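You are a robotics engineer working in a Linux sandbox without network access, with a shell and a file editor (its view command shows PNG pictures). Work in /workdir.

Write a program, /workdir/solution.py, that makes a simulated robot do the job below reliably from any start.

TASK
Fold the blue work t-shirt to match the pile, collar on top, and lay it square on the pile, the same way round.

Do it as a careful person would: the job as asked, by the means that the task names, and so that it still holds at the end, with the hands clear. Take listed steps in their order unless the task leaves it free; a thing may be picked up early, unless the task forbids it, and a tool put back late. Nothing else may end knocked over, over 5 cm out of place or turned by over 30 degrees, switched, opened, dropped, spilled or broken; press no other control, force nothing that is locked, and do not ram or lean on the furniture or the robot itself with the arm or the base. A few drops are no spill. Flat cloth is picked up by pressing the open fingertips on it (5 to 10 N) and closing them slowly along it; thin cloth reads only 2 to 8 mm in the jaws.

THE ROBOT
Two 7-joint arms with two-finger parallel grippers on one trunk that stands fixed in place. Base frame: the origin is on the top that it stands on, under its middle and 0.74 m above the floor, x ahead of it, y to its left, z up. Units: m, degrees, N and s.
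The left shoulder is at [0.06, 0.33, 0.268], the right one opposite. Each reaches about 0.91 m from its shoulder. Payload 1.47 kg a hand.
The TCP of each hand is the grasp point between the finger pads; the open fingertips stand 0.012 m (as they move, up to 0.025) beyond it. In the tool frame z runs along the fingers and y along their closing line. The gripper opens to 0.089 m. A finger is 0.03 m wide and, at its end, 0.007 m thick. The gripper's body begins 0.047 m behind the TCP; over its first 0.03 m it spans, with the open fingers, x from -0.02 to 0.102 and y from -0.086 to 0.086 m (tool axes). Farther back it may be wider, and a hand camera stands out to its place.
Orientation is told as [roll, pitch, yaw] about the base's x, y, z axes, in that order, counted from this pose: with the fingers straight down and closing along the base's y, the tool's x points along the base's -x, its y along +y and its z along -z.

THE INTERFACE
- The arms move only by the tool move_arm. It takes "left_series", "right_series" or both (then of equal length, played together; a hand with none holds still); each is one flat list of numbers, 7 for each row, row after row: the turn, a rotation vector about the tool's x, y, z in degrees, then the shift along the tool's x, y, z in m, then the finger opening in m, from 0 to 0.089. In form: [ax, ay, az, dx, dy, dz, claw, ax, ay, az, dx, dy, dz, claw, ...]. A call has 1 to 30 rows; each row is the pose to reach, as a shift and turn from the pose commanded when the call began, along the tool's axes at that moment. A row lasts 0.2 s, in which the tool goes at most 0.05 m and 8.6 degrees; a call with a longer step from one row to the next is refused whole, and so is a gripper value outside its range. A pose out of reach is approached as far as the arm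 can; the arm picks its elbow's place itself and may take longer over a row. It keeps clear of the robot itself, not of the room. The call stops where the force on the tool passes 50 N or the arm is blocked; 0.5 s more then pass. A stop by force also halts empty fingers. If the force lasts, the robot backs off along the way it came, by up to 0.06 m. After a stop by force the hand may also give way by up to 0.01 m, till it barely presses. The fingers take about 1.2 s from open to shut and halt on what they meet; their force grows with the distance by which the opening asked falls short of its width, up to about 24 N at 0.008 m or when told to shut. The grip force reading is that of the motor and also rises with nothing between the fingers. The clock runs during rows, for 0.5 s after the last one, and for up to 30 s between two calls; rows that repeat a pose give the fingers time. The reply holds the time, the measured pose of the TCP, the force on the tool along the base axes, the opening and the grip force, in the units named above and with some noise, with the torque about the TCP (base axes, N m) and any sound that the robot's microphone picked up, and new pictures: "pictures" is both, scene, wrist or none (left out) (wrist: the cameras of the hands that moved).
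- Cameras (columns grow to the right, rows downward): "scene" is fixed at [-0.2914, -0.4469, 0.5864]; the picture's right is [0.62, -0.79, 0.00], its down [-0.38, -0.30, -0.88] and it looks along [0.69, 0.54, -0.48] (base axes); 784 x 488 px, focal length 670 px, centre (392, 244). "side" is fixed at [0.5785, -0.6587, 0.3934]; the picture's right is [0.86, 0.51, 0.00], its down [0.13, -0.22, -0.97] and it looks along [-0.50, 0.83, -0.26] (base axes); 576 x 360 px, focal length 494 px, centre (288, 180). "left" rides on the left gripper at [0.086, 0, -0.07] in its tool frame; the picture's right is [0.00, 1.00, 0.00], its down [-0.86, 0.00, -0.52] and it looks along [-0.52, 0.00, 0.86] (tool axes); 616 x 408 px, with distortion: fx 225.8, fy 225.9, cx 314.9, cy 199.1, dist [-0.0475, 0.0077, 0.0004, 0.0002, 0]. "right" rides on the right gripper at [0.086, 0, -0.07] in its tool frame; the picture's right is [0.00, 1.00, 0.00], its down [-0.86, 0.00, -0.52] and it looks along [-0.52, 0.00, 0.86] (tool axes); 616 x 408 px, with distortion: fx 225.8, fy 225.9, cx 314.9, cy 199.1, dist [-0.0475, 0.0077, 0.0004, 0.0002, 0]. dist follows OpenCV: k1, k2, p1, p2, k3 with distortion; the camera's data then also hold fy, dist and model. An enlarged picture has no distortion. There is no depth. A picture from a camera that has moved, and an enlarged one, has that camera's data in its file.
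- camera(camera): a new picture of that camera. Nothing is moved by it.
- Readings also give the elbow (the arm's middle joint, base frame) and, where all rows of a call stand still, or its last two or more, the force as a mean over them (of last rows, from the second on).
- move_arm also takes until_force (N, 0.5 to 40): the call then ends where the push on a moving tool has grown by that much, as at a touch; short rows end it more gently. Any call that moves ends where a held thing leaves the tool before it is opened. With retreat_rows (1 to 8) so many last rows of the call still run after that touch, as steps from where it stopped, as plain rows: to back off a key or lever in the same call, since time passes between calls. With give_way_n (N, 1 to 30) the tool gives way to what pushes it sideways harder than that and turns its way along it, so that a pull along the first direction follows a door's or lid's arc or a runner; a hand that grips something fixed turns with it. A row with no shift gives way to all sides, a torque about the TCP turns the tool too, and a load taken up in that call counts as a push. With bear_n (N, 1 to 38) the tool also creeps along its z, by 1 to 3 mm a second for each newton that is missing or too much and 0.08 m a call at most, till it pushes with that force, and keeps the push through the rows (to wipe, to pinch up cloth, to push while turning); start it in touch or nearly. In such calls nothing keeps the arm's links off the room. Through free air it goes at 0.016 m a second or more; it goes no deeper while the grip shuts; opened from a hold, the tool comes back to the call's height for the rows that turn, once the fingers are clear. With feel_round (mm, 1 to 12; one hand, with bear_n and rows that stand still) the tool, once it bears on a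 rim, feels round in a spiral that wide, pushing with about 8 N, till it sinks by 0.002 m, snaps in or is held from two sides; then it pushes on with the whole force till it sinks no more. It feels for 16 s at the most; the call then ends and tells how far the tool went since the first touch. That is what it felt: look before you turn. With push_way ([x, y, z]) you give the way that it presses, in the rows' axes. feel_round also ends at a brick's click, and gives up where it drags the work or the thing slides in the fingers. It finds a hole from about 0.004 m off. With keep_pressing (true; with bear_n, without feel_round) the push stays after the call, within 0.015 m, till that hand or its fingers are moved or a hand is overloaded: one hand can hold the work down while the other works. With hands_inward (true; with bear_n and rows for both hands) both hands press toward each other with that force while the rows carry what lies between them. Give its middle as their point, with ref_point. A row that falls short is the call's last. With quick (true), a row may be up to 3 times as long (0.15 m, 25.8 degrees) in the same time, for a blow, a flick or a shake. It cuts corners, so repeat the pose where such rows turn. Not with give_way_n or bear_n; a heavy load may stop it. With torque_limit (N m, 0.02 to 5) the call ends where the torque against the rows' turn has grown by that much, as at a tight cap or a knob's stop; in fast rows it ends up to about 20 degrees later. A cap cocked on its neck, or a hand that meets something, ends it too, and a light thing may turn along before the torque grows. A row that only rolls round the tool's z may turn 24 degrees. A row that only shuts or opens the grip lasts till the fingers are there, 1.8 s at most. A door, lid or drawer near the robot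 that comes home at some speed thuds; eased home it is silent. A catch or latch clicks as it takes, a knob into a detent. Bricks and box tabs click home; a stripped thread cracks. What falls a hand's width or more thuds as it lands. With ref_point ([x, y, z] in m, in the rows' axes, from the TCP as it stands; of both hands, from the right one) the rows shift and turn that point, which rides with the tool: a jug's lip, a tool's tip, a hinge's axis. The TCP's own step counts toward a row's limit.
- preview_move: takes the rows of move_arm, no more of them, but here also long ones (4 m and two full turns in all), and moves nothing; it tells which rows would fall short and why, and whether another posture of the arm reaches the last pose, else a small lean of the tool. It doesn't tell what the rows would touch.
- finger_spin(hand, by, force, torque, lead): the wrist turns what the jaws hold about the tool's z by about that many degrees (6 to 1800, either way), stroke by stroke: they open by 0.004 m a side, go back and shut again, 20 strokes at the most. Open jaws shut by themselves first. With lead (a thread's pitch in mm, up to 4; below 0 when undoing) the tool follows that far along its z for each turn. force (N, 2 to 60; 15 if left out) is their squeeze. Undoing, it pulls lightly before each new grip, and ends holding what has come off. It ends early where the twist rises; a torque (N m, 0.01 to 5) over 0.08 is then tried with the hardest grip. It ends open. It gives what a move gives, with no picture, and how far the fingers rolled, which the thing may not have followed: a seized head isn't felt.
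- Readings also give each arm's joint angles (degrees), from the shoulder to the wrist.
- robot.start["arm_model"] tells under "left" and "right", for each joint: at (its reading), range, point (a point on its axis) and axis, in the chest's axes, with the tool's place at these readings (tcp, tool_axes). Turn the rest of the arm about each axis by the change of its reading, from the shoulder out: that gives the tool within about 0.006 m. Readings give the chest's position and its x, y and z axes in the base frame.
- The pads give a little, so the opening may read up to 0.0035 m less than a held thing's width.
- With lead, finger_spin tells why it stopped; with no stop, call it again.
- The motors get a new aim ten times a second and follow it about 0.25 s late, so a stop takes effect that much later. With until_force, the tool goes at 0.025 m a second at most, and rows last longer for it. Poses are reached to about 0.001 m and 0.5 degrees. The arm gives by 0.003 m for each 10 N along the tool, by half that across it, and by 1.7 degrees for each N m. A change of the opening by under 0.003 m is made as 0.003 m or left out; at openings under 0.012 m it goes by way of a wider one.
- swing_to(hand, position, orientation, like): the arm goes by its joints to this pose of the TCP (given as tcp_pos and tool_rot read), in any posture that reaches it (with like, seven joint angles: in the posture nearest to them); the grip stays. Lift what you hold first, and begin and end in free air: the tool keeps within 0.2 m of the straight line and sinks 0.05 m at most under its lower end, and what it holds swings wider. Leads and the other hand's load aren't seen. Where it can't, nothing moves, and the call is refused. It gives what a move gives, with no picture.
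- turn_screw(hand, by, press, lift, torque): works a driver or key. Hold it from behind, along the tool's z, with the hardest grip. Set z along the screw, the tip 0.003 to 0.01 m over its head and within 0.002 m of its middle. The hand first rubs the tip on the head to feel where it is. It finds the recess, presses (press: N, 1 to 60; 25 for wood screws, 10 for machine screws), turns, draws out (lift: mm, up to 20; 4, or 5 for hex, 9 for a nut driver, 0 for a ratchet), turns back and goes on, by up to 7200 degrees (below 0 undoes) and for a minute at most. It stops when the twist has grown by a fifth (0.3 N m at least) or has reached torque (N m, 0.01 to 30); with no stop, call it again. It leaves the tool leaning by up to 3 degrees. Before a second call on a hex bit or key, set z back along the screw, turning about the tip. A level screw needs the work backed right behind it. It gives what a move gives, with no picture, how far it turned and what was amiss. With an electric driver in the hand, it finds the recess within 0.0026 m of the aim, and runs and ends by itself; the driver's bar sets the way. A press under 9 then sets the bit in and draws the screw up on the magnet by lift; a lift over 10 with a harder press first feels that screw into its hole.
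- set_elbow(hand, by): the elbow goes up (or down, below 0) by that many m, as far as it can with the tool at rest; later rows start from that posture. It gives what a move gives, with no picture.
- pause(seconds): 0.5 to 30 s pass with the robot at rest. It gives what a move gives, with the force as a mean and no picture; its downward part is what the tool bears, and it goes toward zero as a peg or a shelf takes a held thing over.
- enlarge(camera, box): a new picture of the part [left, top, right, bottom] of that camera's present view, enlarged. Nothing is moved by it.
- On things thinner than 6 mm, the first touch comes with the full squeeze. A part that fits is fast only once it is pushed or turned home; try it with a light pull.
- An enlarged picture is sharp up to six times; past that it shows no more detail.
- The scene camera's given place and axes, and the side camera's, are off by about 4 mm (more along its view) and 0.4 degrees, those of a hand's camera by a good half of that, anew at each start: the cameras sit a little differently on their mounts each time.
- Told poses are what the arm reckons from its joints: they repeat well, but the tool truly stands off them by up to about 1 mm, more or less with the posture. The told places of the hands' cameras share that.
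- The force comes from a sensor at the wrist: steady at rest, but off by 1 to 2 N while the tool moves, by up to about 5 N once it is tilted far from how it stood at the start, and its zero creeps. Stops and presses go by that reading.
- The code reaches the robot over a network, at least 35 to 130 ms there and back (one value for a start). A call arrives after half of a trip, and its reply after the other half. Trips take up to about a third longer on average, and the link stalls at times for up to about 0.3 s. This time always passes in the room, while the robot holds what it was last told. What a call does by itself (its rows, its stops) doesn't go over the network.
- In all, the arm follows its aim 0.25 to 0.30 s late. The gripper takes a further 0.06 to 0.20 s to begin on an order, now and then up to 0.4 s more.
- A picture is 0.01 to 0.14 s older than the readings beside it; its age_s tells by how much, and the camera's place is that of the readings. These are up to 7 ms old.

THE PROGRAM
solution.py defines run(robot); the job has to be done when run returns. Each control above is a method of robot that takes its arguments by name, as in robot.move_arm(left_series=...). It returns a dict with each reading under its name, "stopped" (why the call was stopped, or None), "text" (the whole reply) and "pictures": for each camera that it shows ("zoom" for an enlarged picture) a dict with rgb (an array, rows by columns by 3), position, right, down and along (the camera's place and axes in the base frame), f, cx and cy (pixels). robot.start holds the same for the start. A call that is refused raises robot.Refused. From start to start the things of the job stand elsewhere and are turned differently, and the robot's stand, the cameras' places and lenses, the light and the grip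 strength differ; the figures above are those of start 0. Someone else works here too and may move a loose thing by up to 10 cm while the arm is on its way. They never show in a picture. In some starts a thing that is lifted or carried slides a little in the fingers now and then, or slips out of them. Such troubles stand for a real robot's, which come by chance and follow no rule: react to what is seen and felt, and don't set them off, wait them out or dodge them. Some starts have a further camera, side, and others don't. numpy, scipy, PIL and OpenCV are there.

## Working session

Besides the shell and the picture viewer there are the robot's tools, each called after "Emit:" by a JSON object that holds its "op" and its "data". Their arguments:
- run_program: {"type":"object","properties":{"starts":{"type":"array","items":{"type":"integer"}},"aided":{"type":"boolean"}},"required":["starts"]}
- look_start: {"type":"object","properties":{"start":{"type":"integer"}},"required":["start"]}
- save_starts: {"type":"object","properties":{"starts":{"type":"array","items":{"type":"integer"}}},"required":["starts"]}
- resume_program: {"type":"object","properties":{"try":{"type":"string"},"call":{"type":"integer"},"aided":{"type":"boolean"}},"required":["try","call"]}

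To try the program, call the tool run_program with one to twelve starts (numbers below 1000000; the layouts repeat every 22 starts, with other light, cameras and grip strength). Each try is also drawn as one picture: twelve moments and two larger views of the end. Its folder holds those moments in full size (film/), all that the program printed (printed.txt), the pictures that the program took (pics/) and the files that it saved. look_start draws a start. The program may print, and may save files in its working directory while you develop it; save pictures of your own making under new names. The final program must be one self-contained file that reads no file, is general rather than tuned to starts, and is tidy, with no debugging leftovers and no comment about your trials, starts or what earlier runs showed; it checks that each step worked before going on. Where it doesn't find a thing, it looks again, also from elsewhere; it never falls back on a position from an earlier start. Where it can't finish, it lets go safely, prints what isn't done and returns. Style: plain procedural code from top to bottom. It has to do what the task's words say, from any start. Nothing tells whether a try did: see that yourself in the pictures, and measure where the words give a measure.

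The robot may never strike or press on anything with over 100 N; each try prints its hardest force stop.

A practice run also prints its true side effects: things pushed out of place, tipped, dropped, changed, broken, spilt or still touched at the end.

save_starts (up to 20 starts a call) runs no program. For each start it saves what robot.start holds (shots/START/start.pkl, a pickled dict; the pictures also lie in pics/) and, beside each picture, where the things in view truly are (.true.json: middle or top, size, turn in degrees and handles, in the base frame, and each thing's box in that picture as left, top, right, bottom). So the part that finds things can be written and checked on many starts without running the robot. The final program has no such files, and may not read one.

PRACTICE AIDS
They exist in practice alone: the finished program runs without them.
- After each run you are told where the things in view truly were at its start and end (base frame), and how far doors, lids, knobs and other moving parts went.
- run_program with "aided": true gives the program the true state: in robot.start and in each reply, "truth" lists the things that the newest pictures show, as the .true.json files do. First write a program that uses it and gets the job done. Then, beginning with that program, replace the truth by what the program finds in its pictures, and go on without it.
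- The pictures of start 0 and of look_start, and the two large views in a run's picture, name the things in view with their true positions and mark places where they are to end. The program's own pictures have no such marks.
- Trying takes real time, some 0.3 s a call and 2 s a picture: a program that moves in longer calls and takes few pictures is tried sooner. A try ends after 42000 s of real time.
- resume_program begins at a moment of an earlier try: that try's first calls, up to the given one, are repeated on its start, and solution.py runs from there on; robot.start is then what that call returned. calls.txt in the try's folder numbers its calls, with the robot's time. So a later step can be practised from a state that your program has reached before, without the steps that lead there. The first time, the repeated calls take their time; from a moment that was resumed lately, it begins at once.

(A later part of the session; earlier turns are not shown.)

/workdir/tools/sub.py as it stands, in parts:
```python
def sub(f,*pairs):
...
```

```bash
cd /workdir && cat src/c_move.py src/d_see.py
```

```text
# ---------------------------------------------------------------- moving

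def call(control, **arguments):
    """Use a control of the robot and keep its readings."""
    reply = getattr(KNOWN["robot"], control)(**arguments)
    if "left_tcp_pos" in reply:
        KNOWN["reply"] = reply
    return reply


def readings(name):
    return np.array([KNOWN["reply"][f"{hand}_{name}"] for hand in HANDS], float)


def pose_now(side):
    """The TCP and the tool's axes as last read."""
    return (readings("tcp_pos")[side],
            Rotation.from_euler("xyz", readings("tool_rot")[side], degrees=True).as_matrix() * [-1, 1, -1])


def rows_through(postures, sides, pace, turn):
    """The series that lead the hands through the poses of a run of postures, in rows of that size at most."""
    shifts, turns = [], []
    for side in sides:
        place, axes = pose_now(side)
        _, _, tips, tools = arm_chain(side, postures[:, side])
        shifts.append(np.r_[[np.zeros(3)], (tips - FINGERTIP * tools[:, :, 2] - place) @ axes])
        turns.append(Rotation.from_matrix(np.r_[[np.eye(3)], axes.T @ tools]))
    sizes = [np.linalg.norm(np.diff(shift, axis=0), axis=1) / pace for shift in shifts]
    sizes += [np.degrees((each[:-1].inv() * each[1:]).magnitude()) / turn for each in turns]
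    marks = np.r_[0, np.cumsum(np.max(sizes, 0) // 1 + 1)]
    rows = np.arange(1, marks[-1] + 1)
    return {f"{HANDS[side]}_series": np.column_stack(
        [Slerp(marks, each)(rows).as_rotvec(degrees=True), *[np.interp(rows, marks, axis) for axis in shift.T],
         np.full(len(rows), KNOWN["jaws"][side])]).ravel().tolist() for side, shift, each in zip(sides, shifts, turns)}


def follow(postures, sides=(0, 1), pace=0.04):
    """Move the hands through a run of postures, in as few calls as will do."""
    while len(postures):
        for count in range(len(postures), 0, -1):
            series = rows_through(postures[:count], sides, pace, 8.2)
            if all(len(rows) <= 30 * 7 for rows in series.values()):
                break
        stopped = call("move_arm", **series)["stopped"]
        if stopped:
            raise Setback(f"a move was stopped: {stopped}")
        postures = postures[count:]


def shortfall(postures, sides):
    """By how much the robot says it would miss the poses of a run of postures."""
    text = call("preview_move", **rows_through(postures, sides, np.inf, np.inf))["text"]
    return max(map(float, re.findall(r"short by (\d+\.?\d*) m", text)), default=0.0)


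def set_jaws(openings, sides=(0, 1), **options):
    """Run the jaws through some openings while the hands stand still."""
    rows = [number for opening in openings for number in (0, 0, 0, 0, 0, 0, float(opening))]
    KNOWN["jaws"][list(sides)] = openings[-1]
    call("move_arm", **{f"{HANDS[side]}_series": rows for side in sides}, **options)


def swing(side, angles):
    _, _, tip, tool = arm_chain(side, angles[None])
    turn = Rotation.from_matrix(tool[0] * [-1, 1, -1]).as_euler("xyz", degrees=True)
    stopped = call("swing_to", hand=HANDS[side], position=(tip[0] - FINGERTIP * tool[0, :, 2]).tolist(),
                   orientation=turn.tolist(), like=angles.tolist())["stopped"]
    if stopped:
        raise Setback(f"a swing was stopped: {stopped}")


def rest_aims(lean=5.0):
    return np.array([aim((0.365 + 0.003 * lean, y, 0.525), 0, EXACT, lean) for y in (0.24, -0.24)])


def posture_for(aims):
    aims = np.array([aims, aims])
    return solve(aims, first_guess(aims))[1][0]


def way_from(posture, aims, steps=8):
    """A run of postures by which rows lead from a posture to the hands' aims, round whatever is in the way."""
    wanted = np.zeros((steps + 1,) + aims.shape)
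    wanted[-1] = aims
    return solve(wanted, np.linspace(posture, posture_for(aims), steps + 1), 30, np.arange(steps + 1)[:, None] > 0)[1]


def go_to(aims):
    follow(way_from(readings("joint angles"), aims)[1:])


def rest():
    """Put both hands, open, where their cameras overlook the table."""
    KNOWN["jaws"][:] = WIDE_OPEN
    go_to(rest_aims())


def set_out(posture):
    """Go from rest to a posture; the elbows are first swung to suit it."""
    run = way_from(posture, rest_aims())[::-1]
    for side in (0, 1):
        if np.abs(readings("joint angles") - run[0])[side].max() > 8:
            swing(side, run[0, side])
    follow(run[1:])


def hand_pictures(sides=(0, 1)):
    return [call("camera", camera=HANDS[side])["pictures"][HANDS[side]] for side in sides]


def pinch(opening, sides=(0, 1), force=6.0):
    """Press the open fingertips on the cloth and shut them slowly along it."""
    closing = np.linspace(opening, 0, int(opening / 0.014) + 2)
    set_jaws([opening, opening, *closing], sides, bear_n=force)


def check_grip(least, sides=(0, 1)):
    for side in sides:
        if readings("gripper_width")[side] < least:
            raise Setback(f"the {HANDS[side]} hand does not hold the cloth")


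# ---------------------------------------------------------------- seeing

BLUE = 0.15


def seen_at(picture, values, places, height):
    """Values over a hand's picture, read at places of that height; NaN out of view and behind the open jaws."""
    rays = np.concatenate([places, np.full(places.shape[:-1] + (1,), height)], -1) - picture["position"]
    depth = np.maximum(rays @ picture["along"], 1e-3)
    x, y = np.clip(rays @ picture["right"] / depth, -2.5, 2.5), np.clip(rays @ picture["down"] / depth, -1.5, 1.5)
    hidden = (y > 0.74) | ((y > 0.16) & (np.abs(x) > 0.3) & (np.abs(x) < 0.55 + 1.4 * y))
    k1, k2, p1, p2, k3 = picture.get("dist", [0] * 5)
    square = x * x + y * y
    scale = 1 + square * (k1 + square * (k2 + square * k3))
    column = picture["cx"] + picture["f"] * (x * scale + 2 * p1 * x * y + p2 * (square + 2 * x * x))
    row = picture["cy"] + picture.get("fy", picture["f"]) * (y * scale + p1 * (square + 2 * y * y) + 2 * p2 * x * y)
    read = ndimage.map_coordinates(values, [row - 0.5, column - 0.5], order=1, cval=np.nan)
    return np.where(hidden, np.nan, read)


def blueness(picture, places, height):
    red, _, blue = np.moveaxis(picture["rgb"].astype(float), 2, 0)
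    return seen_at(picture, (blue - red) / (blue + red + 20), places, height)


def blend(pictures, layers, places):
    """One map from a map per picture, each counting most straight under its camera; zero where none sees."""
    weights = np.array([np.isfinite(layer) / (0.05 + ((places - picture["position"][:2]) ** 2).sum(-1)) ** 3
                        for picture, layer in zip(pictures, layers)])
    return (weights * np.nan_to_num(layers)).sum(0) / np.maximum(weights.sum(0), 1e-9)


def blue_map(pictures, places, height):
    return blend(pictures, [blueness(picture, places, height) for picture in pictures], places)


def depth_in(area):
    """How far each cell lies inside an area; below zero outside it."""
    return (ndimage.distance_transform_edt(area) - ndimage.distance_transform_edt(~area)) * CELL


def best_rectangle(scores, size):
    """The frame of the rectangle of that size that gathers the most of a map over the grid, and its mean."""
    def best_at(angle):
        frame = np.array([0.3, 0.0, angle])
        cells = np.float32((from_frame(frame, patch) - GRID[0, 0]) / CELL)
        means = cv2.blur(cv2.remap(smooth, cells[..., 1], cells[..., 0], cv2.INTER_LINEAR), window,
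                         borderType=cv2.BORDER_CONSTANT)
        return means.max(), *from_frame(frame, patch[means >= means.max() - 1e-4].mean(0)), angle

    step = 0.005
    smooth = cv2.GaussianBlur(np.float32(scores), (0, 0), 1.5)
    patch = np.stack(np.meshgrid(*[np.arange(-1.1, 1.1, step)] * 2, indexing="ij"), -1)
    window = tuple(int(side / step) // 2 * 2 + 1 for side in size[::-1])
    rough = max(best_at(angle) for angle in range(0, 180, 2))[3]
    mean, *frame = max(best_at(angle) for angle in rough + np.arange(-2, 2.1, 0.5))
    return np.array(frame), mean


def find_table(pictures):
    """The table is the rectangle across whose edges the warm colour of the wood falls off most."""
    slopes = []
    for picture in pictures:
        tint = blueness(picture, GRID, 0.0)
        slope = np.gradient(ndimage.gaussian_filter(np.where(tint > BLUE, np.nan, tint), 2), CELL)
        slopes.append(slope / np.hypot(np.hypot(*slope), 3.0))
    outflow = sum(np.gradient(blend(pictures, [slope[axis] for slope in slopes], GRID), CELL, axis=axis)
                  for axis in (0, 1))
    frame, mean = best_rectangle(outflow, TABLE)
    return frame, mean * TABLE.prod() / (2 * TABLE.sum())


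def find_space(pictures):
    """How far each cell lies inside the space for the arms: the table, the robot's place and where grainy floor shows."""
    table = outside(KNOWN["table"], TABLE, GRID)
    clear = table < 0.02
    for picture in pictures:
        light = np.log(picture["rgb"].sum(-1) + 30.0)
        grain = ndimage.median_filter(np.abs(ndimage.gaussian_laplace(light, 1.2))[::2, ::2], 7)
        grain = seen_at(picture, cv2.resize(grain, light.shape[::-1]), GRID, 0.0)
        clear |= grain > 1.25 * np.nanmedian(grain[table < 0])
    clear = ndimage.gaussian_filter(clear * 1.0, 0.015 / CELL) > 0.5
    own = np.all(np.abs(GRID) < (0.22, 0.46), -1)
    free = (table < 0) | own | (depth_in(clear) > 0.09)
    return ndimage.gaussian_filter(depth_in(free), 3)


def find_pile(pictures):
    """The pile is the blue rectangle; its frame points to the collar, away from the lettering."""
    tint = blue_map(pictures, GRID, PILE_HEIGHT - 0.01)
    frame, filled = best_rectangle(ndimage.binary_fill_holes(tint > BLUE), FOLDED)
    inner = outside(frame, FOLDED, GRID) < -0.045
    printed = inner & (tint < 0.7 * np.median(tint[inner]))
    if printed.sum() < 50:
        return frame, 0.0
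    if to_frame(frame, GRID[printed])[:, 0].mean() > 0:
        frame[2] = wrapped(frame[2] + 180)
    return frame, filled


def find_shirt(pictures, height):
    """The cells that the shirt covers: the largest blue patch on the table beside the pile."""
    tint = blue_map(pictures, GRID, height)
    tint[(outside(KNOWN["table"], TABLE, GRID) > 0.04) | (outside(KNOWN["pile"], FOLDED, GRID) < 0.025)] = 0
    patches, count = ndimage.label(ndimage.binary_opening(tint > BLUE, iterations=2))
    areas = np.bincount(patches.ravel())[1:] * CELL ** 2
    if not count or areas.max() < 0.02:
        raise Setback("the shirt is not to be seen on the table")
    return ndimage.binary_fill_holes(patches == 1 + areas.argmax())


def farthest(cloth, angle):
    """The point of the shirt that lies farthest toward a bearing."""
    points = GRID[cloth]
    reach = points @ heading(angle)
    return points[reach > reach.max() - CELL].mean(0)


def far_ends(cloth):
    """Places just inside the two ends of the shirt that lie farthest apart."""
    points = GRID[cloth]
    angle = max(range(0, 180, 3), key=lambda angle: np.ptp(points @ heading(angle)))
    ends = [farthest(cloth, angle), farthest(cloth, angle + 180)]
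    return np.array([points[np.linalg.norm(points - end, axis=1) < 0.048].mean(0) for end in ends])


def hem_corners(cloth, angle):
    """The corners of a hem that lies toward a bearing: the one to the left of that way, then the other."""
    return np.array([farthest(cloth, angle + 32), farthest(cloth, angle - 32)])


def find_neck(cloth, angle):
    """The frame between the tips of a collar that lies toward a bearing, and how far the outline there is off its shape."""
    shape = mirrored([(-0.017, 0.02), (-0.011, 0.05), (-0.002, 0.071), (-0.018, 0.092), (-0.031, 0.12), (-0.045, 0.15)])
    middle = GRID[cloth].mean(0)
    tries = np.mgrid[-0.04:0.02:0.002, -0.1:0.1:0.002, -24:25:2].reshape(3, -1).T
    tries[:, 0] += (farthest(cloth, angle) - middle) @ heading(angle)
    frames = np.c_[from_frame((*middle, angle), tries), angle + tries[:, 2]]
    misfits = np.abs(looked_up(depth_in(cloth), from_frame(frames[:, None], shape))).mean(1)
    return frames[misfits.argmin()], misfits.min()


def edge_along(cloth, start, angle):
    """Where the shirt ends, going from a place on it toward a bearing."""
    ray = start + np.arange(0, 0.5, 0.001)[:, None] * heading(angle)
    return ray[np.argmax(looked_up(cloth * 1.0, ray) < 0.5)]


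def find_print(pictures, area, height):
    """The frame of the chest print within an area: the middle of its lettering, pointing to the yellow emblem."""
    tint = blue_map(pictures, GRID[area], height)
    places, pale = GRID[area][tint < 0.72 * np.median(tint)], tint[tint < 0.72 * np.median(tint)]
    if len(places) < 200 or pale.min() > -0.05:
        return None
    emblem = np.median(places[pale < pale.min() / 2], 0)
    letters = places[np.linalg.norm(places - emblem, axis=1) > 0.045]
    counts = [(np.sum(np.abs((letters - emblem) @ heading(angle) + 0.058) < 0.014), angle) for angle in range(360)]
    letters = letters[np.abs((letters - emblem) @ heading(max(counts)[1]) + 0.058) < 0.02]
    if len(letters) < 100:
        return None
    across = np.linalg.svd(letters - letters.mean(0), full_matrices=False)[2][1]
    frame = np.array([*letters.mean(0), bearing(across * np.sign(across @ (emblem - letters.mean(0))))])
    frame[:2] = from_frame(frame, (0, np.percentile(to_frame(frame, letters)[:, 1], [2, 98]).mean()))
    return frame
```

```bash
cd /workdir && cat src/e_route.py src/f_steps.py
```

```text
# ---------------------------------------------------------------- routes for two hands with the shirt

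HOVER = 0.13

# A side fold is held this far from the shoulder's edge and from the hem, with this span between the hands.
SHOULDER_INSET, HEM_INSET, SPAN = 0.021, 0.055, 0.576


def free_room(places, overhang):
    """How far places lie from the pile, the robot's feet and a line that far beyond the table's edges."""
    room = np.minimum(overhang - outside(KNOWN["table"], TABLE, places), outside(KNOWN["pile"], FOLDED - 0.03, places) - 0.01)
    for x, y, _, radius in STAND_BALLS[STAND_BALLS[:, 2] < 0.15]:
        room = np.minimum(room, np.linalg.norm(places - (x, y), axis=-1) - radius + 0.01)
    return room


def places_for(outline, stations, ahead, count, overhang=0.0):
    """Good frames, pointing roughly to the bearing ahead, for laying cloth down; each with a cost.

    The outline of the cloth is given for the frame's left half, the stations of the hands as pairs.
    """
    spots, step, half = GRID[::3, ::3], 3 * CELL, 80
    room = np.float32(free_room(spots, overhang))
    inside = room > 0
    found = []
    for off in range(-60, 61, 5):
        corners = np.int32(np.round(from_frame((0, 0, ahead + off), mirrored(outline)) / step + half))
        shape = cv2.fillConvexPoly(np.zeros((2 * half + 1,) * 2, np.uint8), cv2.convexHull(corners), 1).T
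        gaps = cv2.erode(room, shape)[inside]
        frames = np.c_[spots[inside], np.full(len(gaps), ahead + off)]
        hands = left_first(from_frame(frames[:, None, None], np.reshape(stations, (-1, 2, 2))))
        reach = np.linalg.norm(hands - KNOWN["shoulders"], axis=-1)
        strain = ((0.21 / reach) ** 4 + (reach / 0.62) ** 8
                  + (np.maximum(0.05 - outside(KNOWN["pile"], FOLDED, hands), 0) / 0.02) ** 2
                  + (np.maximum(0.09 - looked_up(KNOWN["space"], hands), 0) / 0.03) ** 2)
        costs = (np.maximum(0.035 - gaps, 0) / 0.012) ** 2 + strain.sum((1, 2)) + (off / 35) ** 2
        found.append((costs.min(), off, frames[costs.argmin()]))
    chosen = []
    for cost, _, frame in sorted(found):
        if all(abs(frame[2] - other[2]) >= 20 and cost < least + 8 for least, other in chosen):
            chosen.append((cost, frame))
    return chosen[:count]


def hands_at(frame, ahead, spread):
    """Places for the two hands, side by side across a frame."""
    return left_first(from_frame(frame, mirrored([(ahead, spread / 2)])))


def left_first(points):
    return np.take_along_axis(points, np.argsort(-points[..., 1:], -2), -2)


def stop(points, height, facing, firmness):
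    """Aims for both hands; their facings count from the line that runs from the right hand to the left."""
    line = bearing(points[0] - points[1])
    return np.array([aim((*point, height), line + turn, firmness) for point, turn in zip(points, facing)])


def part_way(first, last, share):
    """Two hands' places on the way between two pairs of places; they turn so that the arms don't cross."""
    lines = np.array([first[0] - first[1], last[0] - last[1]])
    shares = np.array([1 - share, share])
    line = heading(90 + shares @ wrapped(bearing(lines) - 90)) * (shares @ np.linalg.norm(lines, axis=1))
    return shares @ [first.mean(0), last.mean(0)] + np.outer([0.5, -0.5], line)


def route(points, facing, pinching, lift, frame, lay):
    """The legs of one handling: down to two points, up through (share of the way, height),
    along a frame through (ahead, height, spread), and away."""
    laid = [(hands_at(frame, ahead, spread), height) for ahead, height, spread in lay]
    return {"hover": [stop(points, HOVER, facing, LEAVING)],
            "down": [stop(points, height, facing, pinching) for height in (0.06, 0.008)],
            "lift": [stop(part_way(points, laid[0][0], share), height, facing, CARRYING) for share, height in lift]
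            + [stop(*laid[0], facing, LAYING)],
            "lay": [stop(*each, facing, LAYING) for each in laid[1:]],
            "away": [stop(laid[-1][0], laid[-1][1] + 0.1, facing, LEAVING)]}


def ranked(routes, keep=4, swivels=((0, 0),)):
    """Solve routes, each given with a cost of its own and a tag; the best first, as cost, legs of postures, tag."""
    trials = []
    for (price, legs, tag), swivel in itertools.product(routes, swivels):
        aims = np.concatenate(list(legs.values()))
        cost, run = solve(aims, first_guess(aims, swivel), 8)
        trials.append((price + cost + crowding(run) / 10, price, aims, run, legs, tag))
    plans = []
    for _, price, aims, run, legs, tag in sorted(trials, key=lambda trial: trial[0])[:keep]:
        cost, run = solve(aims, run, 40)
        parts = np.split(run, np.cumsum([len(leg) for leg in legs.values()]))
        plans.append((price + cost + crowding(run) / 3, dict(zip(legs, parts)), tag))
    return sorted(plans, key=lambda plan: plan[0])


def sleeve_route(ends, facing, frame, spread):
    lift = [(0.12, 0.13), (0.35, 0.27), (0.6, 0.40), (0.85, 0.50)]
    lay = [(-0.05, 0.56, spread), (0.07, 0.43, spread), (0.19, 0.31, spread - 0.01),
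           (0.25, 0.20, min(spread, 0.56)), (0.27, 0.08, min(spread, 0.48))]
    return route(ends, facing, PLUCKING, lift, frame, lay)


def sleeve_routes(ends):
    """Routes for laying the hem open; the tag is the hands' facing and the frame that points from hem to collar."""
    outline = [(-0.045, 0.24), (0.22, 0.29), (0.27, 0.25)]
    stations = mirrored([(-0.04, 0.3), (0, 0.215), (0.19, 0.3), (0.26, 0.25)])
    return [(price, sleeve_route(ends, facing, frame, np.linalg.norm(ends[0] - ends[1])), (facing, frame))
            for price, frame in places_for(outline, stations, 0, 1) + places_for(outline, stations, 180, 1)
            for facing in itertools.product((0, -90, 180), repeat=2)]


def hem_routes(corners, ahead):
    lift = [(0.05, 0.14), (0.2, 0.30), (0.45, 0.46), (0.72, 0.61)]
    lay = [(ahead, height, 0.43) for ahead, height in [(-0.01, 0.7), (0.1, 0.56), (0.22, 0.41), (0.28, 0.35), (0.15, 0.225),
                                                       (0.27, 0.125), (0.378, 0.035), (0.372, 0.012)]]
    outline = [(0, 0.07), (0.075, 0.2), (0.14, 0.27), (0.25, 0.29), (0.4, 0.24)]
    stations = mirrored([(0.02, 0.215), (0.15, 0.215), (0.37, 0.215)])
    facing = (ahead + 90, ahead + 90)
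    return [(price, route(left_first(corners), np.add(facing, twists), PLUCKING, lift, frame, lay), frame)
            for price, frame in places_for(outline, stations, ahead, 3, 0.01)
            for twists in itertools.product((45, -45), repeat=2)]


def strip_routes(fold_lines):
    """Routes for the side folds from the ends (shoulder, hem) of the left and the right fold line.

    The tag is the frame of the strip to be, pointing to its collar.
    """
    lift = [(0.05, 0.13), (0.25, 0.27), (0.5, 0.38), (0.75, 0.46)]
    lay = halved(np.array([(ahead, height, SPAN) for ahead, height in
                           [(0.078, 0.51), (-0.037, 0.392), (-0.152, 0.275), (-0.012, 0.15), (0.118, 0.015)]]))
    outline = [(-SPAN / 2 - HEM_INSET, 0.125), (-0.15, 0.145), (0.2, 0.145), (SPAN / 2 + 0.015, 0.135), (SPAN / 2 + 0.035, 0.07)]
    stations = [((SPAN / 2, aside), (-SPAN / 2, aside)) for aside in (-0.135, 0, 0.135)]
    routes = []
    for price, strip in places_for(outline, stations, 90, 2, 0.03) + places_for(outline, stations, -90, 2, 0.03):
        for sign, points in zip((1, -1), fold_lines):
            held = points if strip[2] > 0 else points[::-1]
            routes += [(price, route(held, facing, PINCHING, lift, strip + [0, 0, 90 * sign], lay), strip)
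                       for facing in itertools.product((0, 180), repeat=2)]
    return routes


def pile_routes(crease, early=0):
    """Routes from two points on the strip's crease (its left, its right) onto the pile.

    The hand that comes from afar lets go that many stops before the end.
    """
    pile = KNOWN["pile"]
    frame = pile + [0, 0, 180]
    spread = np.linalg.norm(crease[0] - crease[1]) - 0.004
    order = np.argsort(-to_frame(pile, KNOWN["shoulders"])[:, 1])
    far = np.linalg.norm(KNOWN["shoulders"] - pile[:2], axis=1).argmax()
    lift = [(0, 0.2), (0.08, 0.37), (0.28, 0.435), (0.48, 0.435), (0.67, 0.435), (0.84, 0.435)]
    lay = [(ahead, PILE_HEIGHT + height, spread) for ahead, height in
           [(-0.18, 0.375), (-0.09, 0.275), (0, 0.185), (0.06, 0.125), (0.095, 0.09), (0.125, 0.06), (0.155, 0.03)]]
    routes = []
    for facing in itertools.product((0, 180), repeat=2):
        legs = route(crease[order], facing, PINCHING, lift, frame, lay)
        for aims, shoulder in itertools.product(legs["lift"][2:-1], KNOWN["shoulders"]):
            away = aims[:, :2].mean(0) - shoulder
            aims[:, :2] += away * max(0.27 / np.linalg.norm(away) - 1, 0)
        if early:
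            waiting = legs["lay"][-early - 1][far]
            for aims in legs["lay"][-early:] + legs["away"]:
                aims[far] = aim(waiting[:3] + [0, 0, 0.07], waiting[3], LEAVING)
        routes.append((8 * early, legs, (far, early)))
    return routes


def pile_plans(crease, earlies, keep):
    near = np.linalg.norm(KNOWN["shoulders"] - KNOWN["pile"][:2], axis=1).argmin()
    return ranked([each for early in earlies for each in pile_routes(crease, early)], keep, [(0, 0), 70 * np.eye(2)[near]])


# ---------------------------------------------------------------- the steps

def survey():
    """Find the table, the space for the arms and the pile."""
    for side, angles in zip((1, 0), posture_for(rest_aims())[::-1]):
        swing(side, angles)
    pictures = hand_pictures()
    go_to(rest_aims(30))
    pictures += hand_pictures()
    KNOWN["table"], contrast = find_table(pictures)
    KNOWN["space"] = find_space(pictures)
    KNOWN["pile"], filled = find_pile(pictures)
    if contrast < 0.1 or filled < 0.82:
        raise Setback("the table or the pile is not to be seen")


def view_of_pile():
    """A picture from straight above the pile."""
    way = KNOWN["pile"][:2] - KNOWN["shoulders"]
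    side = np.linalg.norm(way, axis=1).argmin()
    aims = rest_aims()
    facing = bearing(way[side])
    aims[side] = aim((*KNOWN["pile"][:2] - 0.06 * heading(facing), 0.47), facing, LOOKING, 15)
    aims[1 - side, 5:] = LEAVING
    go_to(aims)
    return hand_pictures([side])


def measure_pile():
    """Take the pile's place and turn anew, from the print on its top shirt."""
    pictures = view_of_pile()
    KNOWN["space"] = np.maximum(KNOWN["space"], find_space(pictures))
    lettering = find_print(pictures, outside(KNOWN["pile"], FOLDED, GRID) < -0.03, PILE_HEIGHT)
    if lettering is None:
        raise Setback("the pile is not where it was")
    KNOWN["pile"] = np.array([*from_frame(lettering, (0.072, 0)), lettering[2]])


def approach(plans, cloth):
    """Hover over the cloth for the best plan that the robot finds in reach; gives its legs and tag."""
    for slack, (_, legs, tag) in itertools.product((0.008, 0.03), plans):
        set_out(legs["hover"][0])
        if shortfall(np.concatenate(list(legs.values())[1:]), (0, 1)) < slack:
            break
        rest()
    else:
        raise Setback("the arms do not reach")
    for side, picture in enumerate(hand_pictures()):
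        near = np.linalg.norm(GRID - arm_chain(side, legs["down"][:, side])[2][-1, :2], axis=-1) < 0.08
        tint = blueness(picture, GRID[near], 0.008)
        if np.mean(((tint > BLUE) != cloth[near])[np.isfinite(tint)]) > 0.25:
            raise Setback("the shirt has been moved")
    return legs, tag


def take(legs, opening, least):
    KNOWN["jaws"][:] = opening
    follow(legs["down"], pace=0.02)
    pinch(opening)
    check_grip(least)
    follow(legs["lift"])
    check_grip(least)


def let_go(legs):
    set_jaws([0.035])
    follow(legs["away"])
    rest()


def open_hem():
    """Hang the shirt from its two ends, draw it taut and lay it down; gives the bearing of its hem."""
    cloth = find_shirt(hand_pictures(), 0.012)
    ends = left_first(far_ends(cloth))
    legs, (facing, frame) = approach(ranked(sleeve_routes(ends)), cloth)
    take(legs, 0.045, 0.0015)
    wide = np.array([stop(hands_at(frame, -0.05, spread), 0.56, facing, LAYING) for spread in (0.6, 0.65)])
    run = solve(wide, np.array([readings("joint angles")] * 2), movable=[[False], [True]])[1]
    call("move_arm", **rows_through(run[1:], (0, 1), 0.01, 8), until_force=4)
    tips = [place + FINGERTIP * axes[:, 2] for place, axes in map(pose_now, (0, 1))]
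    aims = sleeve_route(ends, facing, frame, np.linalg.norm(tips[0] - tips[1]) - 0.015)
    run = solve(np.concatenate([aims["lift"][-1:], aims["lay"], aims["away"]]),
                np.concatenate([[readings("joint angles")], legs["lay"], legs["away"]]),
                movable=np.arange(len(legs["lay"]) + 2)[:, None] > 0)[1]
    follow(run[1:-1])
    let_go({"away": run[-1:]})
    return frame[2] + 180


def lay_flat(hem, ahead):
    """Hang the shirt from its hem and lay it down, collar first; gives the hem's bearing and whether the front is up."""
    cloth = find_shirt(hand_pictures(), 0.004)
    corners = hem_corners(cloth, hem)
    if not 0.36 < np.linalg.norm(corners[0] - corners[1]) < SHIRT_WIDTH + 0.04:
        raise Setback("the hem does not lie open")
    hem = bearing(corners[0] - corners[1]) - 90
    points = corners - 0.032 * heading(hem + np.array([45, -45]))
    legs, frame = approach(ranked(hem_routes(points, ahead)), cloth)
    take(legs, 0.04, 0.0015)
    call("pause", seconds=0.5)
    follow(legs["lay"][:3])
    chest = np.linalg.norm(GRID - from_frame(frame, (0.2, 0)), axis=-1) < 0.1
    front_up = any(np.sum(blueness(picture, GRID[chest], 0.005) < -0.15) > 15 for picture in hand_pictures())
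    follow(legs["lay"][3:4])
    follow(legs["lay"][4:])
    let_go(legs)
    return frame[2], front_up


def crease_of(strip, behind):
    return from_frame(strip, mirrored([(-behind, 0.078)]))


def fold_sides(hem):
    """Fold both sides of the flat shirt under it."""
    cloth = find_shirt(hand_pictures(), 0.004)
    corners = hem_corners(cloth, hem)
    collar = bearing(corners[0] - corners[1]) + 90
    neck, misfit = find_neck(cloth, collar)
    sides = np.array([edge_along(cloth, corners.mean(0) + HEM_INSET * heading(collar), collar + turn) for turn in (90, -90)])
    if abs(np.linalg.norm(sides[0] - sides[1]) - SHIRT_WIDTH) > 0.06 or misfit > 0.004:
        raise Setback("the shirt does not lie flat")
    waist = (*sides.mean(0), collar)
    lines = [np.array([edge_along(cloth, from_frame(neck, (-0.1, aside)), neck[2]) - SHOULDER_INSET * heading(neck[2]),
                       edge_along(cloth, from_frame(waist, (0, aside)), collar + 180) + HEM_INSET * heading(collar)])
             for aside in (0.135, -0.135)]
    routes = strip_routes(lines)
    onward = {strip: pile_plans(crease_of(strip, 0.03), [2], 1)[0][0] for strip in {tuple(tag) for _, _, tag in routes}}
    legs, _ = approach(ranked([(price + onward[tuple(tag)], legs, tag) for price, legs, tag in routes]), cloth)
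    take(legs, 0.04, 0.0015)
    call("pause", seconds=0.5)
    follow(legs["lay"][:4])
    follow(legs["lay"][4:])
    let_go(legs)


def lay_on_pile():
    """Halve the strip by lifting it at its crease, and lay it on the pile."""
    measure_pile()
    rest()
    pictures = hand_pictures()
    cloth = find_shirt(pictures, 0.008)
    lettering = find_print(pictures, depth_in(cloth) > 0.02, 0.012)
    if lettering is None:
        raise Setback("the front of the folded shirt is not on top")
    sides = np.array([[edge_along(cloth, from_frame(lettering, (ahead, 0)), lettering[2] + turn) for turn in (90, -90)]
                      for ahead in np.linspace(-0.3, 0.14, 12)])
    slope, aside = np.polyfit(*to_frame(lettering, sides.mean(1)).T, 1)
    strip = np.array([*from_frame(lettering, (0, aside)), lettering[2] + np.degrees(slope)])
    crease = crease_of(strip, 0.112)
    legs, (far, early) = approach(pile_plans(crease, range(4), 6), cloth)
    take(legs, 0.07, 0.005)
    call("pause", seconds=0.5)
    follow(legs["lay"][:len(legs["lay"]) - early])
    if early:
        set_jaws([0.035], [far])
        follow(legs["lay"][-early:][:1], [far])
        follow(legs["lay"][-early:])
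    let_go(legs)


def begin(robot):
    chest = np.array(robot.start["chest position"])
    arms = [{name: np.array(value, float) for name, value in robot.start["arm_model"][hand].items()} for hand in HANDS]
    KNOWN.update(robot=robot, reply=robot.start, chest=chest, arms=arms, jaws=np.full(2, WIDE_OPEN),
                 shoulders=np.array([(chest + arm["point"][0])[:2] for arm in arms]),
                 space=np.ones(GRID.shape[:2]), pile=np.array([9.0, 9.0, 0.0]))
    for side, mirror in enumerate((1, -1)):
        upright = arm_chain(side, np.zeros((1, 7)))[1][0, RIDES_ON]
        arms[side]["balls"] = np.einsum("bji,bj->bi", upright, ARM_BALLS[:, 1:4] * [1, mirror, 1])


def run(robot):
    begin(robot)
    survey()
    measure_pile()
    rest()
    hem = open_hem()
    hem, front_up = lay_flat(hem, 0 if heading(KNOWN["pile"][2])[0] < 0 else 180)
    if not front_up:
        hem, front_up = lay_flat(hem, 180 if heading(KNOWN["pile"][2])[0] < 0 else 0)
    fold_sides(hem)
    lay_on_pile()
    view_of_pile()
```

```bash
cd /workdir; cat dev/log.py; cat tools/build.sh; cat tools/off.py; cat tools/fake.py; cat tools/plantest.py; cat tools/tops.py; cat tools/sub.py
```

```text
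# ================= development wrapper
import builtins, pickle, time, traceback
DEV = {"n": 0, "calls": 0, "step": ""}
np.set_printoptions(linewidth=200, suppress=True, precision=3)

def log(*a):
    with open("log.txt", "a") as f:
        builtins.print("[%d %.0f]" % (DEV["calls"], KNOWN["reply"]["time"]), *a, file=f)

def keep(p, name, truth=None):
    DEV["n"] += 1
    q = dict(p); q["truth"] = truth; q["rgb"] = cv2.imencode(".png", p["rgb"])[1]
    q["known"] = {k: KNOWN.get(k) for k in ("table", "pile")}
    pickle.dump(q, open("s%03d_%s_%s.pkl" % (DEV["n"], DEV["step"], name), "wb"))

_call = call
def call(control, **a):
    try:
        r = _call(control, **a)
    except Exception as e:
        DEV["calls"] += 1
        log("REFUSED", control, a.get("hand"), np.round(a.get("like", 0)), str(e)[:300]); raise
    DEV["calls"] += 1
    if r.get("stopped"): log("STOPPED", control, r["stopped"])
    for k in r:
        if "reach" in k or "short" in k: log("  !!", control, k, str(r[k])[:400])
        if "sound" in k and r[k]: log("  sound", r[k])
    if control in ("camera", "enlarge"):
        for k, p in r["pictures"].items():
            keep(p, DEV.get("tag", "") + k + ("T" if p["position"][2] > 0.53 and k in HANDS and KNOWN["jaws"].min() > .08 else ""), r.get("truth"))
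    return r

def snap(tag):
    DEV["tag"] = tag + "_"
    for c in DEV["cams"]: call("camera", camera=c)
    DEV["tag"] = ""

def wrap(name, before=None, after=None):
    f = globals()[name]
    def g(*a, **k):
        if before: before(*a, **k)
        t = time.process_time(); r = f(*a, **k); DEV["dt"] = time.process_time() - t
        if after: after(r, *a, **k)
        return r
    g.__name__ = name; g.__doc__ = f.__doc__
    globals()[name] = g

def _tips(): return np.array([p + FINGERTIP * R[:, 2] for p, R in map(pose_now, (0, 1))])

def _followed(r, postures, sides=(0, 1), **k):
    want = np.array([arm_chain(i, postures[-1:, i])[2][0] for i in (0, 1)])
    log(" at", *_tips(), "err", np.linalg.norm(_tips() - want, axis=1), "dq", np.abs(readings("joint angles") - postures[-1]).max(1).round(), "w", readings("gripper_width") * 1000, "F", np.linalg.norm(readings("ft_force"), axis=1).round())
    if KNOWN["jaws"].min() < 0.01: snap("z%02d" % (100 * _tips()[0, 2]))
wrap("follow", after=_followed)
wrap("pinch", after=lambda r, *a, **k: log(" pinched", *_tips(), readings("gripper_width") * 1000))
wrap("ranked", after=lambda r, routes, keep=4, swivels=0: keep > 1 and log(" plans", len(routes), "%.1fs" % DEV["dt"], [round(p[0]) for p in r], r[0][2]))
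for _n in ("find_table", "find_pile", "find_print", "far_ends", "hem_corners", "find_neck", "shortfall"):
    wrap(_n, after=lambda r, *a, _n=_n, **k: log(" ", _n, str(r).replace("\n", "")))

wrap("way_from", after=lambda r, *a, **k: crowding(r) > 8 and log("  way crowded", round(crowding(r))))

def _enter(n):
    def f(*a, **k):
        DEV["step"] = n
        log("==", n, a, "wall %d" % (time.time() - DEV["t0"]))
        pickle.dump(({k: v for k, v in KNOWN.items() if k not in ("robot", "reply", "space")}, np.float16(KNOWN["space"]), a), open("known_%d.pk" % DEV["calls"], "wb"))
    return f
for _n in [n for n in ("survey", "open_hem", "lay_flat", "fold_sides", "lay_on_pile", "square_up", "recover") if n in globals()]:
    wrap(_n, _enter(_n), lambda r, *a, _n=_n, **k: log("   ->", _n, r))

_run = run
def run(robot):
    DEV["t0"] = time.time()
    DEV["cams"] = [c for c in ("scene", "side") if c in robot.start["pictures"]] or ["scene"]
    KNOWN["reply"] = robot.start
    try:
        globals().get("experiment", _run)(robot)
    except Exception:
        log(traceback.format_exc())
    log("END wall %d" % (time.time() - DEV["t0"]))
cd /workdir; cat src/*.py > /tmp/main.py
if [ "$1" = final ]; then cp /tmp/main.py solution.py; else cat /tmp/main.py dev/log.py $@ > solution.py; fi
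python3 -m pyflakes solution.py 2>/dev/null; python3 -c "import solution" && wc -l /tmp/main.py; rm -rf __pycache__
import sys,time,pickle,os,glob; sys.path.insert(0,'/workdir/tools')
os.environ['OPENBLAS_NUM_THREADS']='1'; os.environ['OMP_NUM_THREADS']='1'
import viz
exec(''.join(open(f).read() for f in sorted(glob.glob('/workdir/src/*.py'))))
np.set_printoptions(linewidth=200,suppress=True,precision=3)
class _R:
    class Refused(Exception): pass
def start(s=0):
    r=_R(); r.start=pickle.load(open(f'/workdir/shots/{s%22}/start.pkl','rb')); begin(r)
def pics(d,pat): return [viz.load(f) for f in sorted(glob.glob(f'/workdir/runs/{d}/{pat}.pkl'))]
def surveyed(d):
    start(int(d.split('start')[1])); P=pics(d,'s00[1-4]_survey*')
    KNOWN['table']=find_table(P)[0]; KNOWN['space']=find_space(P); KNOWN['pile']=find_pile(P)[0]; return P
# kinematic stand-in for the robot: checks that the program runs through
import sys,os,pickle; sys.path[:0]=['/workdir','/workdir/tools']
os.environ['OPENBLAS_NUM_THREADS']='1'
import viz, numpy as np, solution as S
from scipy.spatial.transform import Rotation
s=int(sys.argv[1]); os.makedirs('/tmp/fake',exist_ok=True); os.chdir('/tmp/fake'); os.system('rm -f *')
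class R:
    class Refused(Exception): pass
    start=pickle.load(open(f'/workdir/shots/{s}/start.pkl','rb')); r=dict(start)
    def swing_to(o,hand,position,orientation,like):
        o.r.update({hand+'_tcp_pos':position,hand+'_tool_rot':orientation,hand+'_joint angles':like}); return dict(o.r)
    def move_arm(o,**a):
        for i,h in enumerate(S.HANDS):
            if h+'_series' in a:
                rows=np.reshape(a[h+'_series'],(-1,7)); assert len(rows)<=30
                assert np.linalg.norm(np.diff(np.r_[[[0,0,0]],rows[:,3:6]],axis=0),axis=1).max()<.05
                p,A=S.pose_now(i); o.r[h+'_tcp_pos']=p+A@rows[-1,3:6]
                o.r[h+'_tool_rot']=Rotation.from_matrix(A@Rotation.from_rotvec(rows[-1,:3],degrees=True).as_matrix()*[-1,1,-1]).as_euler('xyz',degrees=True)
                o.r[h+'_gripper_width']=max(rows[-1,6],.007)
        return dict(o.r)
    def camera(o,camera,box=None): return {'pictures':{camera:viz.load(f'/workdir/runs/005_start{s}/top_{camera}.pkl') if camera in S.HANDS else o.start['pictures'][camera]}}
    enlarge=camera
    def pause(o,seconds): return dict(o.r)
    def preview_move(o,**a): return {'text':'every row is in reach'}
S.run(R()); print(open('log.txt').read())
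exec(open('/workdir/tools/off.py').read())
TR=pickle.load(open('dev/truth.pkl','rb')); start(0)
TA=dict(A=(.138,-.187,90),B=(.303,-.173,135),b=(.236,-.17,135),C=(.26,.185,90),D=(.238,.11,90))
LAY={0:('A',.188,-.59,87),6:('A',.192,-.576,84),10:('A',.142,-.569,91),1:('B',.596,-.427,127),5:('B',.547,-.457,142),9:('B',.641,-.33,134),11:('B',.582,-.392,129),12:('B',.559,-.438,128),15:('b',.558,-.352,140),16:('b',.528,-.394,124),18:('B',.578,-.427,131),19:('B',.563,-.407,139),21:('B',.54,-.445,123),
2:('C',.234,.57,-94),7:('C',.22,.58,-90),17:('C',.26,.58,-87),3:('D',.36,-.25,96),4:('D',.36,-.254,90),8:('D',.35,-.26,99),13:('D',.36,-.25,83),14:('D',.36,-.23,87),20:('D',.35,-.24,98)}
def setup(s):
    k,x,y,a=LAY[s]; KNOWN['table']=np.array(TA[k],float); KNOWN['pile']=np.array([x,y,wrapped(a+90)],float)
    KNOWN['space']=find_space(pics('015_start%d'%dict(A=0,B=5,b=16,C=2,D=3)[k],'s00[1-4]_*'))
NAMES=sum([[h+n for n in ['tip']*3+['level']+['twist']*2+['lean']*3+['lim%d'%i for i in range(1,8)]+['reg']*2+['low%d'%i for i in range(22)]+['edge%d'%i for i in range(4,22)]+['stand%d'%i for i in range(4,22)]+['self%d'%i for i in range(11,22)]] for h in 'LR'],[])+['stretch']+['cross%d'%i for i in range(22)]
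def balls_of(i,q):
    pl,tu,_,_=arm_chain(i,q); return pl[:,RIDES_ON]+np.einsum('nbij,bj->nbi',tu[:,RIDES_ON],KNOWN['arms'][i]['balls'])
def fine(run): return np.concatenate([run[:-1]+t*np.diff(run,axis=0) for t in (0,.25,.5,.75,1)])
def gap(a,ra,b,rb): return (np.linalg.norm(a[:,:,None]-b[:,None],axis=-1)-ra[:,None]-rb).min()
def room_gap(run):
    T=KNOWN['table']; p=to_frame(T,KNOWN['pile'][:2]); su=np.sign(p[0]); sv=np.sign(heading(KNOWN['pile'][2])@heading(T[2]+90))
    r=RADII; w=[];c=[]; BB=[]; st=[]
    for i in (0,1):
        b3=balls_of(i,fine(run)[:,i]); BB.append(b3); b=to_frame(T,b3)*[su,sv]; st+=[gap(b3[:,4:],r[4:],STAND_BALLS[None,:,:3],STAND_BALLS[:,3]),gap(b3[:,11:],r[11:],b3[:,:5],r[:5])]
        w.append((.62-b[...,0]-r).min()); c.append((np.hypot(np.maximum(b[...,0]+.4,0),np.maximum(.38-b[...,1],0))-r).min())
    return round(min(w),3),round(min(c),3),'body',round(min(st),3),'arms',round(gap(BB[0],r,BB[1],r),3)
def report(name,routes,verbose=False):
    t=time.process_time(); routes=[(p,l,(tag,l,p)) for p,l,tag in routes]; P=ranked(routes); cost,legs,(tag,al,price)=P[0]
    run=np.concatenate(list(legs.values())); aims=np.concatenate(list(al.values())); F=faults(run,aims)**2
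    top=sorted([(F[:,j].sum(),NAMES[j],F[:,j].argmax()) for j in range(F.shape[1])])[::-1][:5]
    err=max(np.linalg.norm(arm_chain(i,run[:,i])[2]-aims[:,i,:3],axis=1)[aims[:,i,5]>=100].max() for i in (0,1))
    fac=wrapped(aims[2,:,3]-bearing(aims[2,0,:2]-aims[2,1,:2])).round()
    lean=[int(np.degrees(np.arcsin(arm_chain(i,run[2:3,i])[3][0,2,0]))) for i in (0,1)]
    print(' ',name,'n=%d %.1fs'%(len(routes),time.process_time()-t),[round(p[0]) for p in P],'price %.0f'%price,str(tag),'fac',fac,'lean',lean,'err %.3f'%err,'room',*room_gap(run),' '.join('%s@%d:%.0f'%(n,k,v) for v,n,k in top if v>1))
    if verbose: print(np.c_[run[:,0],run[:,1],F.sum(1)].round().astype(int))
    return tag,legs
if __name__=='__main__':
  for s in map(int,sys.argv[2].split(',')):
    setup(s); print(s,LAY[s]); w=sys.argv[1]; v='v' in w
    oc=np.array(TR[s]['blue work t-shirt'][s]['own_corners'])[2:,:2]; ends=left_first(oc+(oc[::-1]-oc)*.04)
    f1=report('P1',sleeve_routes(ends),v)[0] if '1' in w else sleeve_routes(ends)[0][2]
    f1=f1[1]
    R=hem_routes(hands_at(f1,.02,.435),0 if heading(KNOWN['pile'][2])[0]<0 else 180)
    f2=report('P2',R,v)[0] if '2' in w else R[0][2]
    R=strip_routes([from_frame(f2,[(.06,k*.135),(.36,k*.135)]) for k in (-1,1)])
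    f3=report('P3',R,v)[0] if '3' in w else R[0][2]
    if '4' in w:
        for turn in (0,180):
            for early in ((0,2) if LAY[s][0]=='C' else (0,)): report('P4 %d'%wrapped(f3[2]+turn),pile_routes(from_frame(f3+[0,0,turn],[(-.03,.075),(-.03,-.075)]),early),v)
# one row per run: blended top views at each look
exec(open('/workdir/tools/off.py').read())
rows=[]; res=float(sys.argv[2]) if len(sys.argv)>2 else .003; pat=sys.argv[3] if len(sys.argv)>3 else ''
for d in sorted(sum([glob.glob('runs/'+p) for p in sys.argv[1].split(',')],[])):
    fs=[f for f in sorted(glob.glob(d+'/s*T.pkl')) if 'survey' not in f and re.search(pat,f)]; ims=[]
    for f,g in zip(fs,fs[1:]):
        if 'leftT' in f and 'rightT' in g:
            P=[viz.load(f),viz.load(g)]; KNOWN.update(P[0]['known'])
            try: c=GRID[find_shirt(P,.006)]; c=(c.min(0)+c.max(0))/2
            except Setback: c=np.array([.3,0])
            U=np.stack(np.meshgrid(np.arange(.38,-.38,-res),np.arange(.45,-.45,-res),indexing='ij'),-1)+c
            im=np.dstack([blend(P,[seen_at(p,p['rgb'][...,k]*1.,U,.006) for p in P],U) for k in range(3)])
            im=np.uint8(np.clip(255*(im/255)**.8,0,255)).copy()
            for t in P[0]['truth'] or P[1]['truth'] or []:
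                if t['name'].startswith('blue'):
                    for k,Q in enumerate(t['own_corners']+[t['neck']]):
                        q=np.int32((c+[.38,.45]-Q[:2])/res)[::-1]; cv2.circle(im,q,2,(255,0,0),-1); cv2.putText(im,'0123N'[k],q+[3,0],0,.4,(255,0,0),1)
            ims.append(viz.label(im,d.split('start')[1]+' '+os.path.basename(f)[1:-10]))
    rows.append(ims)
n=int(sys.argv[4]) if len(sys.argv)>4 else 0
if n: viz.tile(sum(rows,[]),n,'view/b.jpg')
else:
    n=max(map(len,rows)); viz.tile(sum([r+[np.zeros((1,1,3),np.uint8)]*(n-len(r)) for r in rows],[]),n,'view/b.jpg')
def sub(f,*pairs):
    f=f if '/' in f else 'src/'+f
    s=open(f).read()
    for a,b in zip(pairs[::2],pairs[1::2]):
        if isinstance(a,tuple): i=s.index(a[0]); j=s.index(a[1],i) if a[1] else len(s); s=s[:i]+b+s[j:]
        else:
            assert a in s,(f,a); s=s.replace(a,b)
    open(f,'w').write(s)
```

```bash
cd /workdir && python3 - <<'E'
exec(open('tools/sub.py').read())
sub('d_see.py','(-0.002, 0.071), (-0.018, 0.092), (-0.031, 0.12), (-0.045, 0.15)','(-0.001, 0.074), (-0.013, 0.095), (-0.023, 0.12), (-0.036, 0.15)')
sub('f_steps.py','misfit > 0.004','misfit > 0.012')
E
bash tools/build.sh; timeout 550 python3 tools/fake.py 3 | cut -c1-220 | tail -60
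```

```text
896 /tmp/main.py
[12 0]  plans 18 5.0s [6, 6, 6, 6] ((180, 0), array([  0.196,   0.32 , -10.   ]))
[15 0]  at [0.266 0.612 0.128] [0.294 0.048 0.129] err [0. 0.] dq [136.  66.] w [89. 89.] F [0. 0.]
[16 0]   shortfall 0.0
[19 0]  at [0.266 0.611 0.008] [0.293 0.048 0.008] err [0. 0.] dq [140.  78.] w [45. 45.] F [0. 0.]
[20 0]  pinched [0.266 0.611 0.008] [0.293 0.048 0.008] [7. 7.]
[21 0]  at [0.196 0.607 0.56 ] [0.098 0.051 0.56 ] err [0. 0.] dq [150.  29.] w [7. 7.] F [0. 0.]
[25 0]  at [0.504 0.509 0.08 ] [0.42  0.037 0.08 ] err [0. 0.] dq [121.  53.] w [7. 7.] F [0. 0.]
[29 0]  at [0.504 0.51  0.179] [0.421 0.037 0.179] err [0. 0.] dq [120.  51.] w [35. 35.] F [0. 0.]
[30 0]  at [0.38  0.24  0.525] [ 0.38  -0.24   0.525] err [0. 0.] dq [0. 0.] w [89. 89.] F [0. 0.]
[30 0]    -> open_hem 170.0
[30 0] == lay_flat (np.float64(170.0), 0) wall 22
[32 0]   hem_corners [[0.187 0.182] [0.246 0.637]]
[32 0]  plans 8 5.7s [14, 17, 19, 20] [0.142 0.32  0.   ]
[36 0]  at [0.266 0.613 0.128] [0.214 0.201 0.128] err [0. 0.] dq [ 71. 149.] w [89. 89.] F [0. 0.]
[37 0]   shortfall 0.0
[40 0]  at [0.266 0.612 0.008] [0.212 0.202 0.008] err [0. 0.] dq [ 88. 149.] w [40. 40.] F [0. 0.]
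[41 0]  pinched [0.266 0.612 0.008] [0.212 0.202 0.008] [7. 7.]
[42 0]  at [0.132 0.535 0.7  ] [0.132 0.105 0.7  ] err [0. 0.] dq [ 60. 161.] w [7. 7.] F [0. 0.]
[46 0]  at [0.422 0.535 0.35 ] [0.422 0.105 0.35 ] err [0. 0.] dq [ 92. 183.] w [7. 7.] F [0. 0.]
[51 0]  at [0.292 0.535 0.225] [0.292 0.105 0.225] err [0. 0.] dq [ 88. 174.] w [7. 7.] F [0. 0.]
[54 0]  at [0.514 0.535 0.012] [0.514 0.105 0.012] err [0. 0.] dq [102. 183.] w [7. 7.] F [0. 0.]
[58 0]  at [0.515 0.535 0.111] [0.514 0.106 0.111] err [0. 0.] dq [103. 183.] w [35. 35.] F [0. 0.]
[59 0]  at [0.38  0.24  0.525] [ 0.38  -0.24   0.525] err [0. 0.] dq [0. 0.] w [89. 89.] F [0. 0.]
[59 0]    -> lay_flat (np.float64(0.0), True)
[59 0] == fold_sides (np.float64(0.0),) wall 33
[61 0]   hem_corners [[0.394 0.518] [0.324 0.055]]
[61 0]   find_neck (array([  0.169,   0.366, 179.414]), np.float64(0.009536954940290604))
[61 0]  plans 32 13.7s [65, 74, 84, 122] [   0.298    0.314 -100.   ]
[61 0]   way crowded 14
[64 0]  at [0.318 0.149 0.128] [0.197 0.232 0.129] err [0. 0.] dq [60. 92.] w [89. 89.] F [0. 0.]
[65 0]   shortfall 0.0
[68 0]  at [0.317 0.149 0.008] [0.197 0.231 0.008] err [0. 0.] dq [67. 91.] w [40. 40.] F [0. 0.]
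[69 0]  pinched [0.317 0.149 0.008] [0.197 0.231 0.008] [7. 7.]
[70 0]  at [0.425 0.584 0.51 ] [0.325 0.017 0.51 ] err [0. 0.] dq [37. 49.] w [7. 7.] F [0. 0.]
[74 0]  at [0.198 0.624 0.275] [0.098 0.057 0.275] err [0. 0.] dq [51. 44.] w [7. 7.] F [0. 0.]
[77 0]  at [0.464 0.577 0.015] [0.364 0.01  0.015] err [0. 0.] dq [80. 78.] w [7. 7.] F [0. 0.]
[81 0]  at [0.465 0.578 0.114] [0.365 0.011 0.114] err [0. 0.] dq [71. 71.] w [35. 35.] F [0. 0.]
[82 0]  at [0.38  0.24  0.525] [ 0.38  -0.24   0.525] err [0. 0.] dq [0. 2.] w [89. 89.] F [0. 0.]
[82 0]    -> fold_sides None
[82 0] == lay_on_pile () wall 69
[83 0]  at [0.38  0.24  0.525] [ 0.324 -0.254  0.485] err [0. 0.] dq [ 0. 28.] w [89. 89.] F [0. 0.]
[84 0]   find_print [   0.436   -0.243 -175.337]
[85 0]  at [0.38  0.24  0.525] [ 0.38  -0.24   0.525] err [0. 0.] dq [0. 2.] w [89. 89.] F [0. 0.]
[87 0]   find_print None
[87 0] Traceback (most recent call last):
  File "/workdir/solution.py", line 975, in run
    globals().get("experiment", _run)(robot)
    ~~~~~~~~~~~~~~~~~~~~~~~~~~~~~~~~~^^^^^^^
  File "/workdir/solution.py", line 895, in run
    lay_on_pile()
    ~~~~~~~~~~~^^
  File "/workdir/solution.py", line 940, in g
    t = time.process_time(); r = f(*a, **k); DEV["dt"] = time.process_time() - t
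                                 ~^^^^^^^^^
  File "/workdir/solution.py", line 857, in lay_on_pile
    raise Setback("the front of the folded shirt is not on top")
solution.Setback: the front of the folded shirt is not on top

[87 0] END wall 72
```

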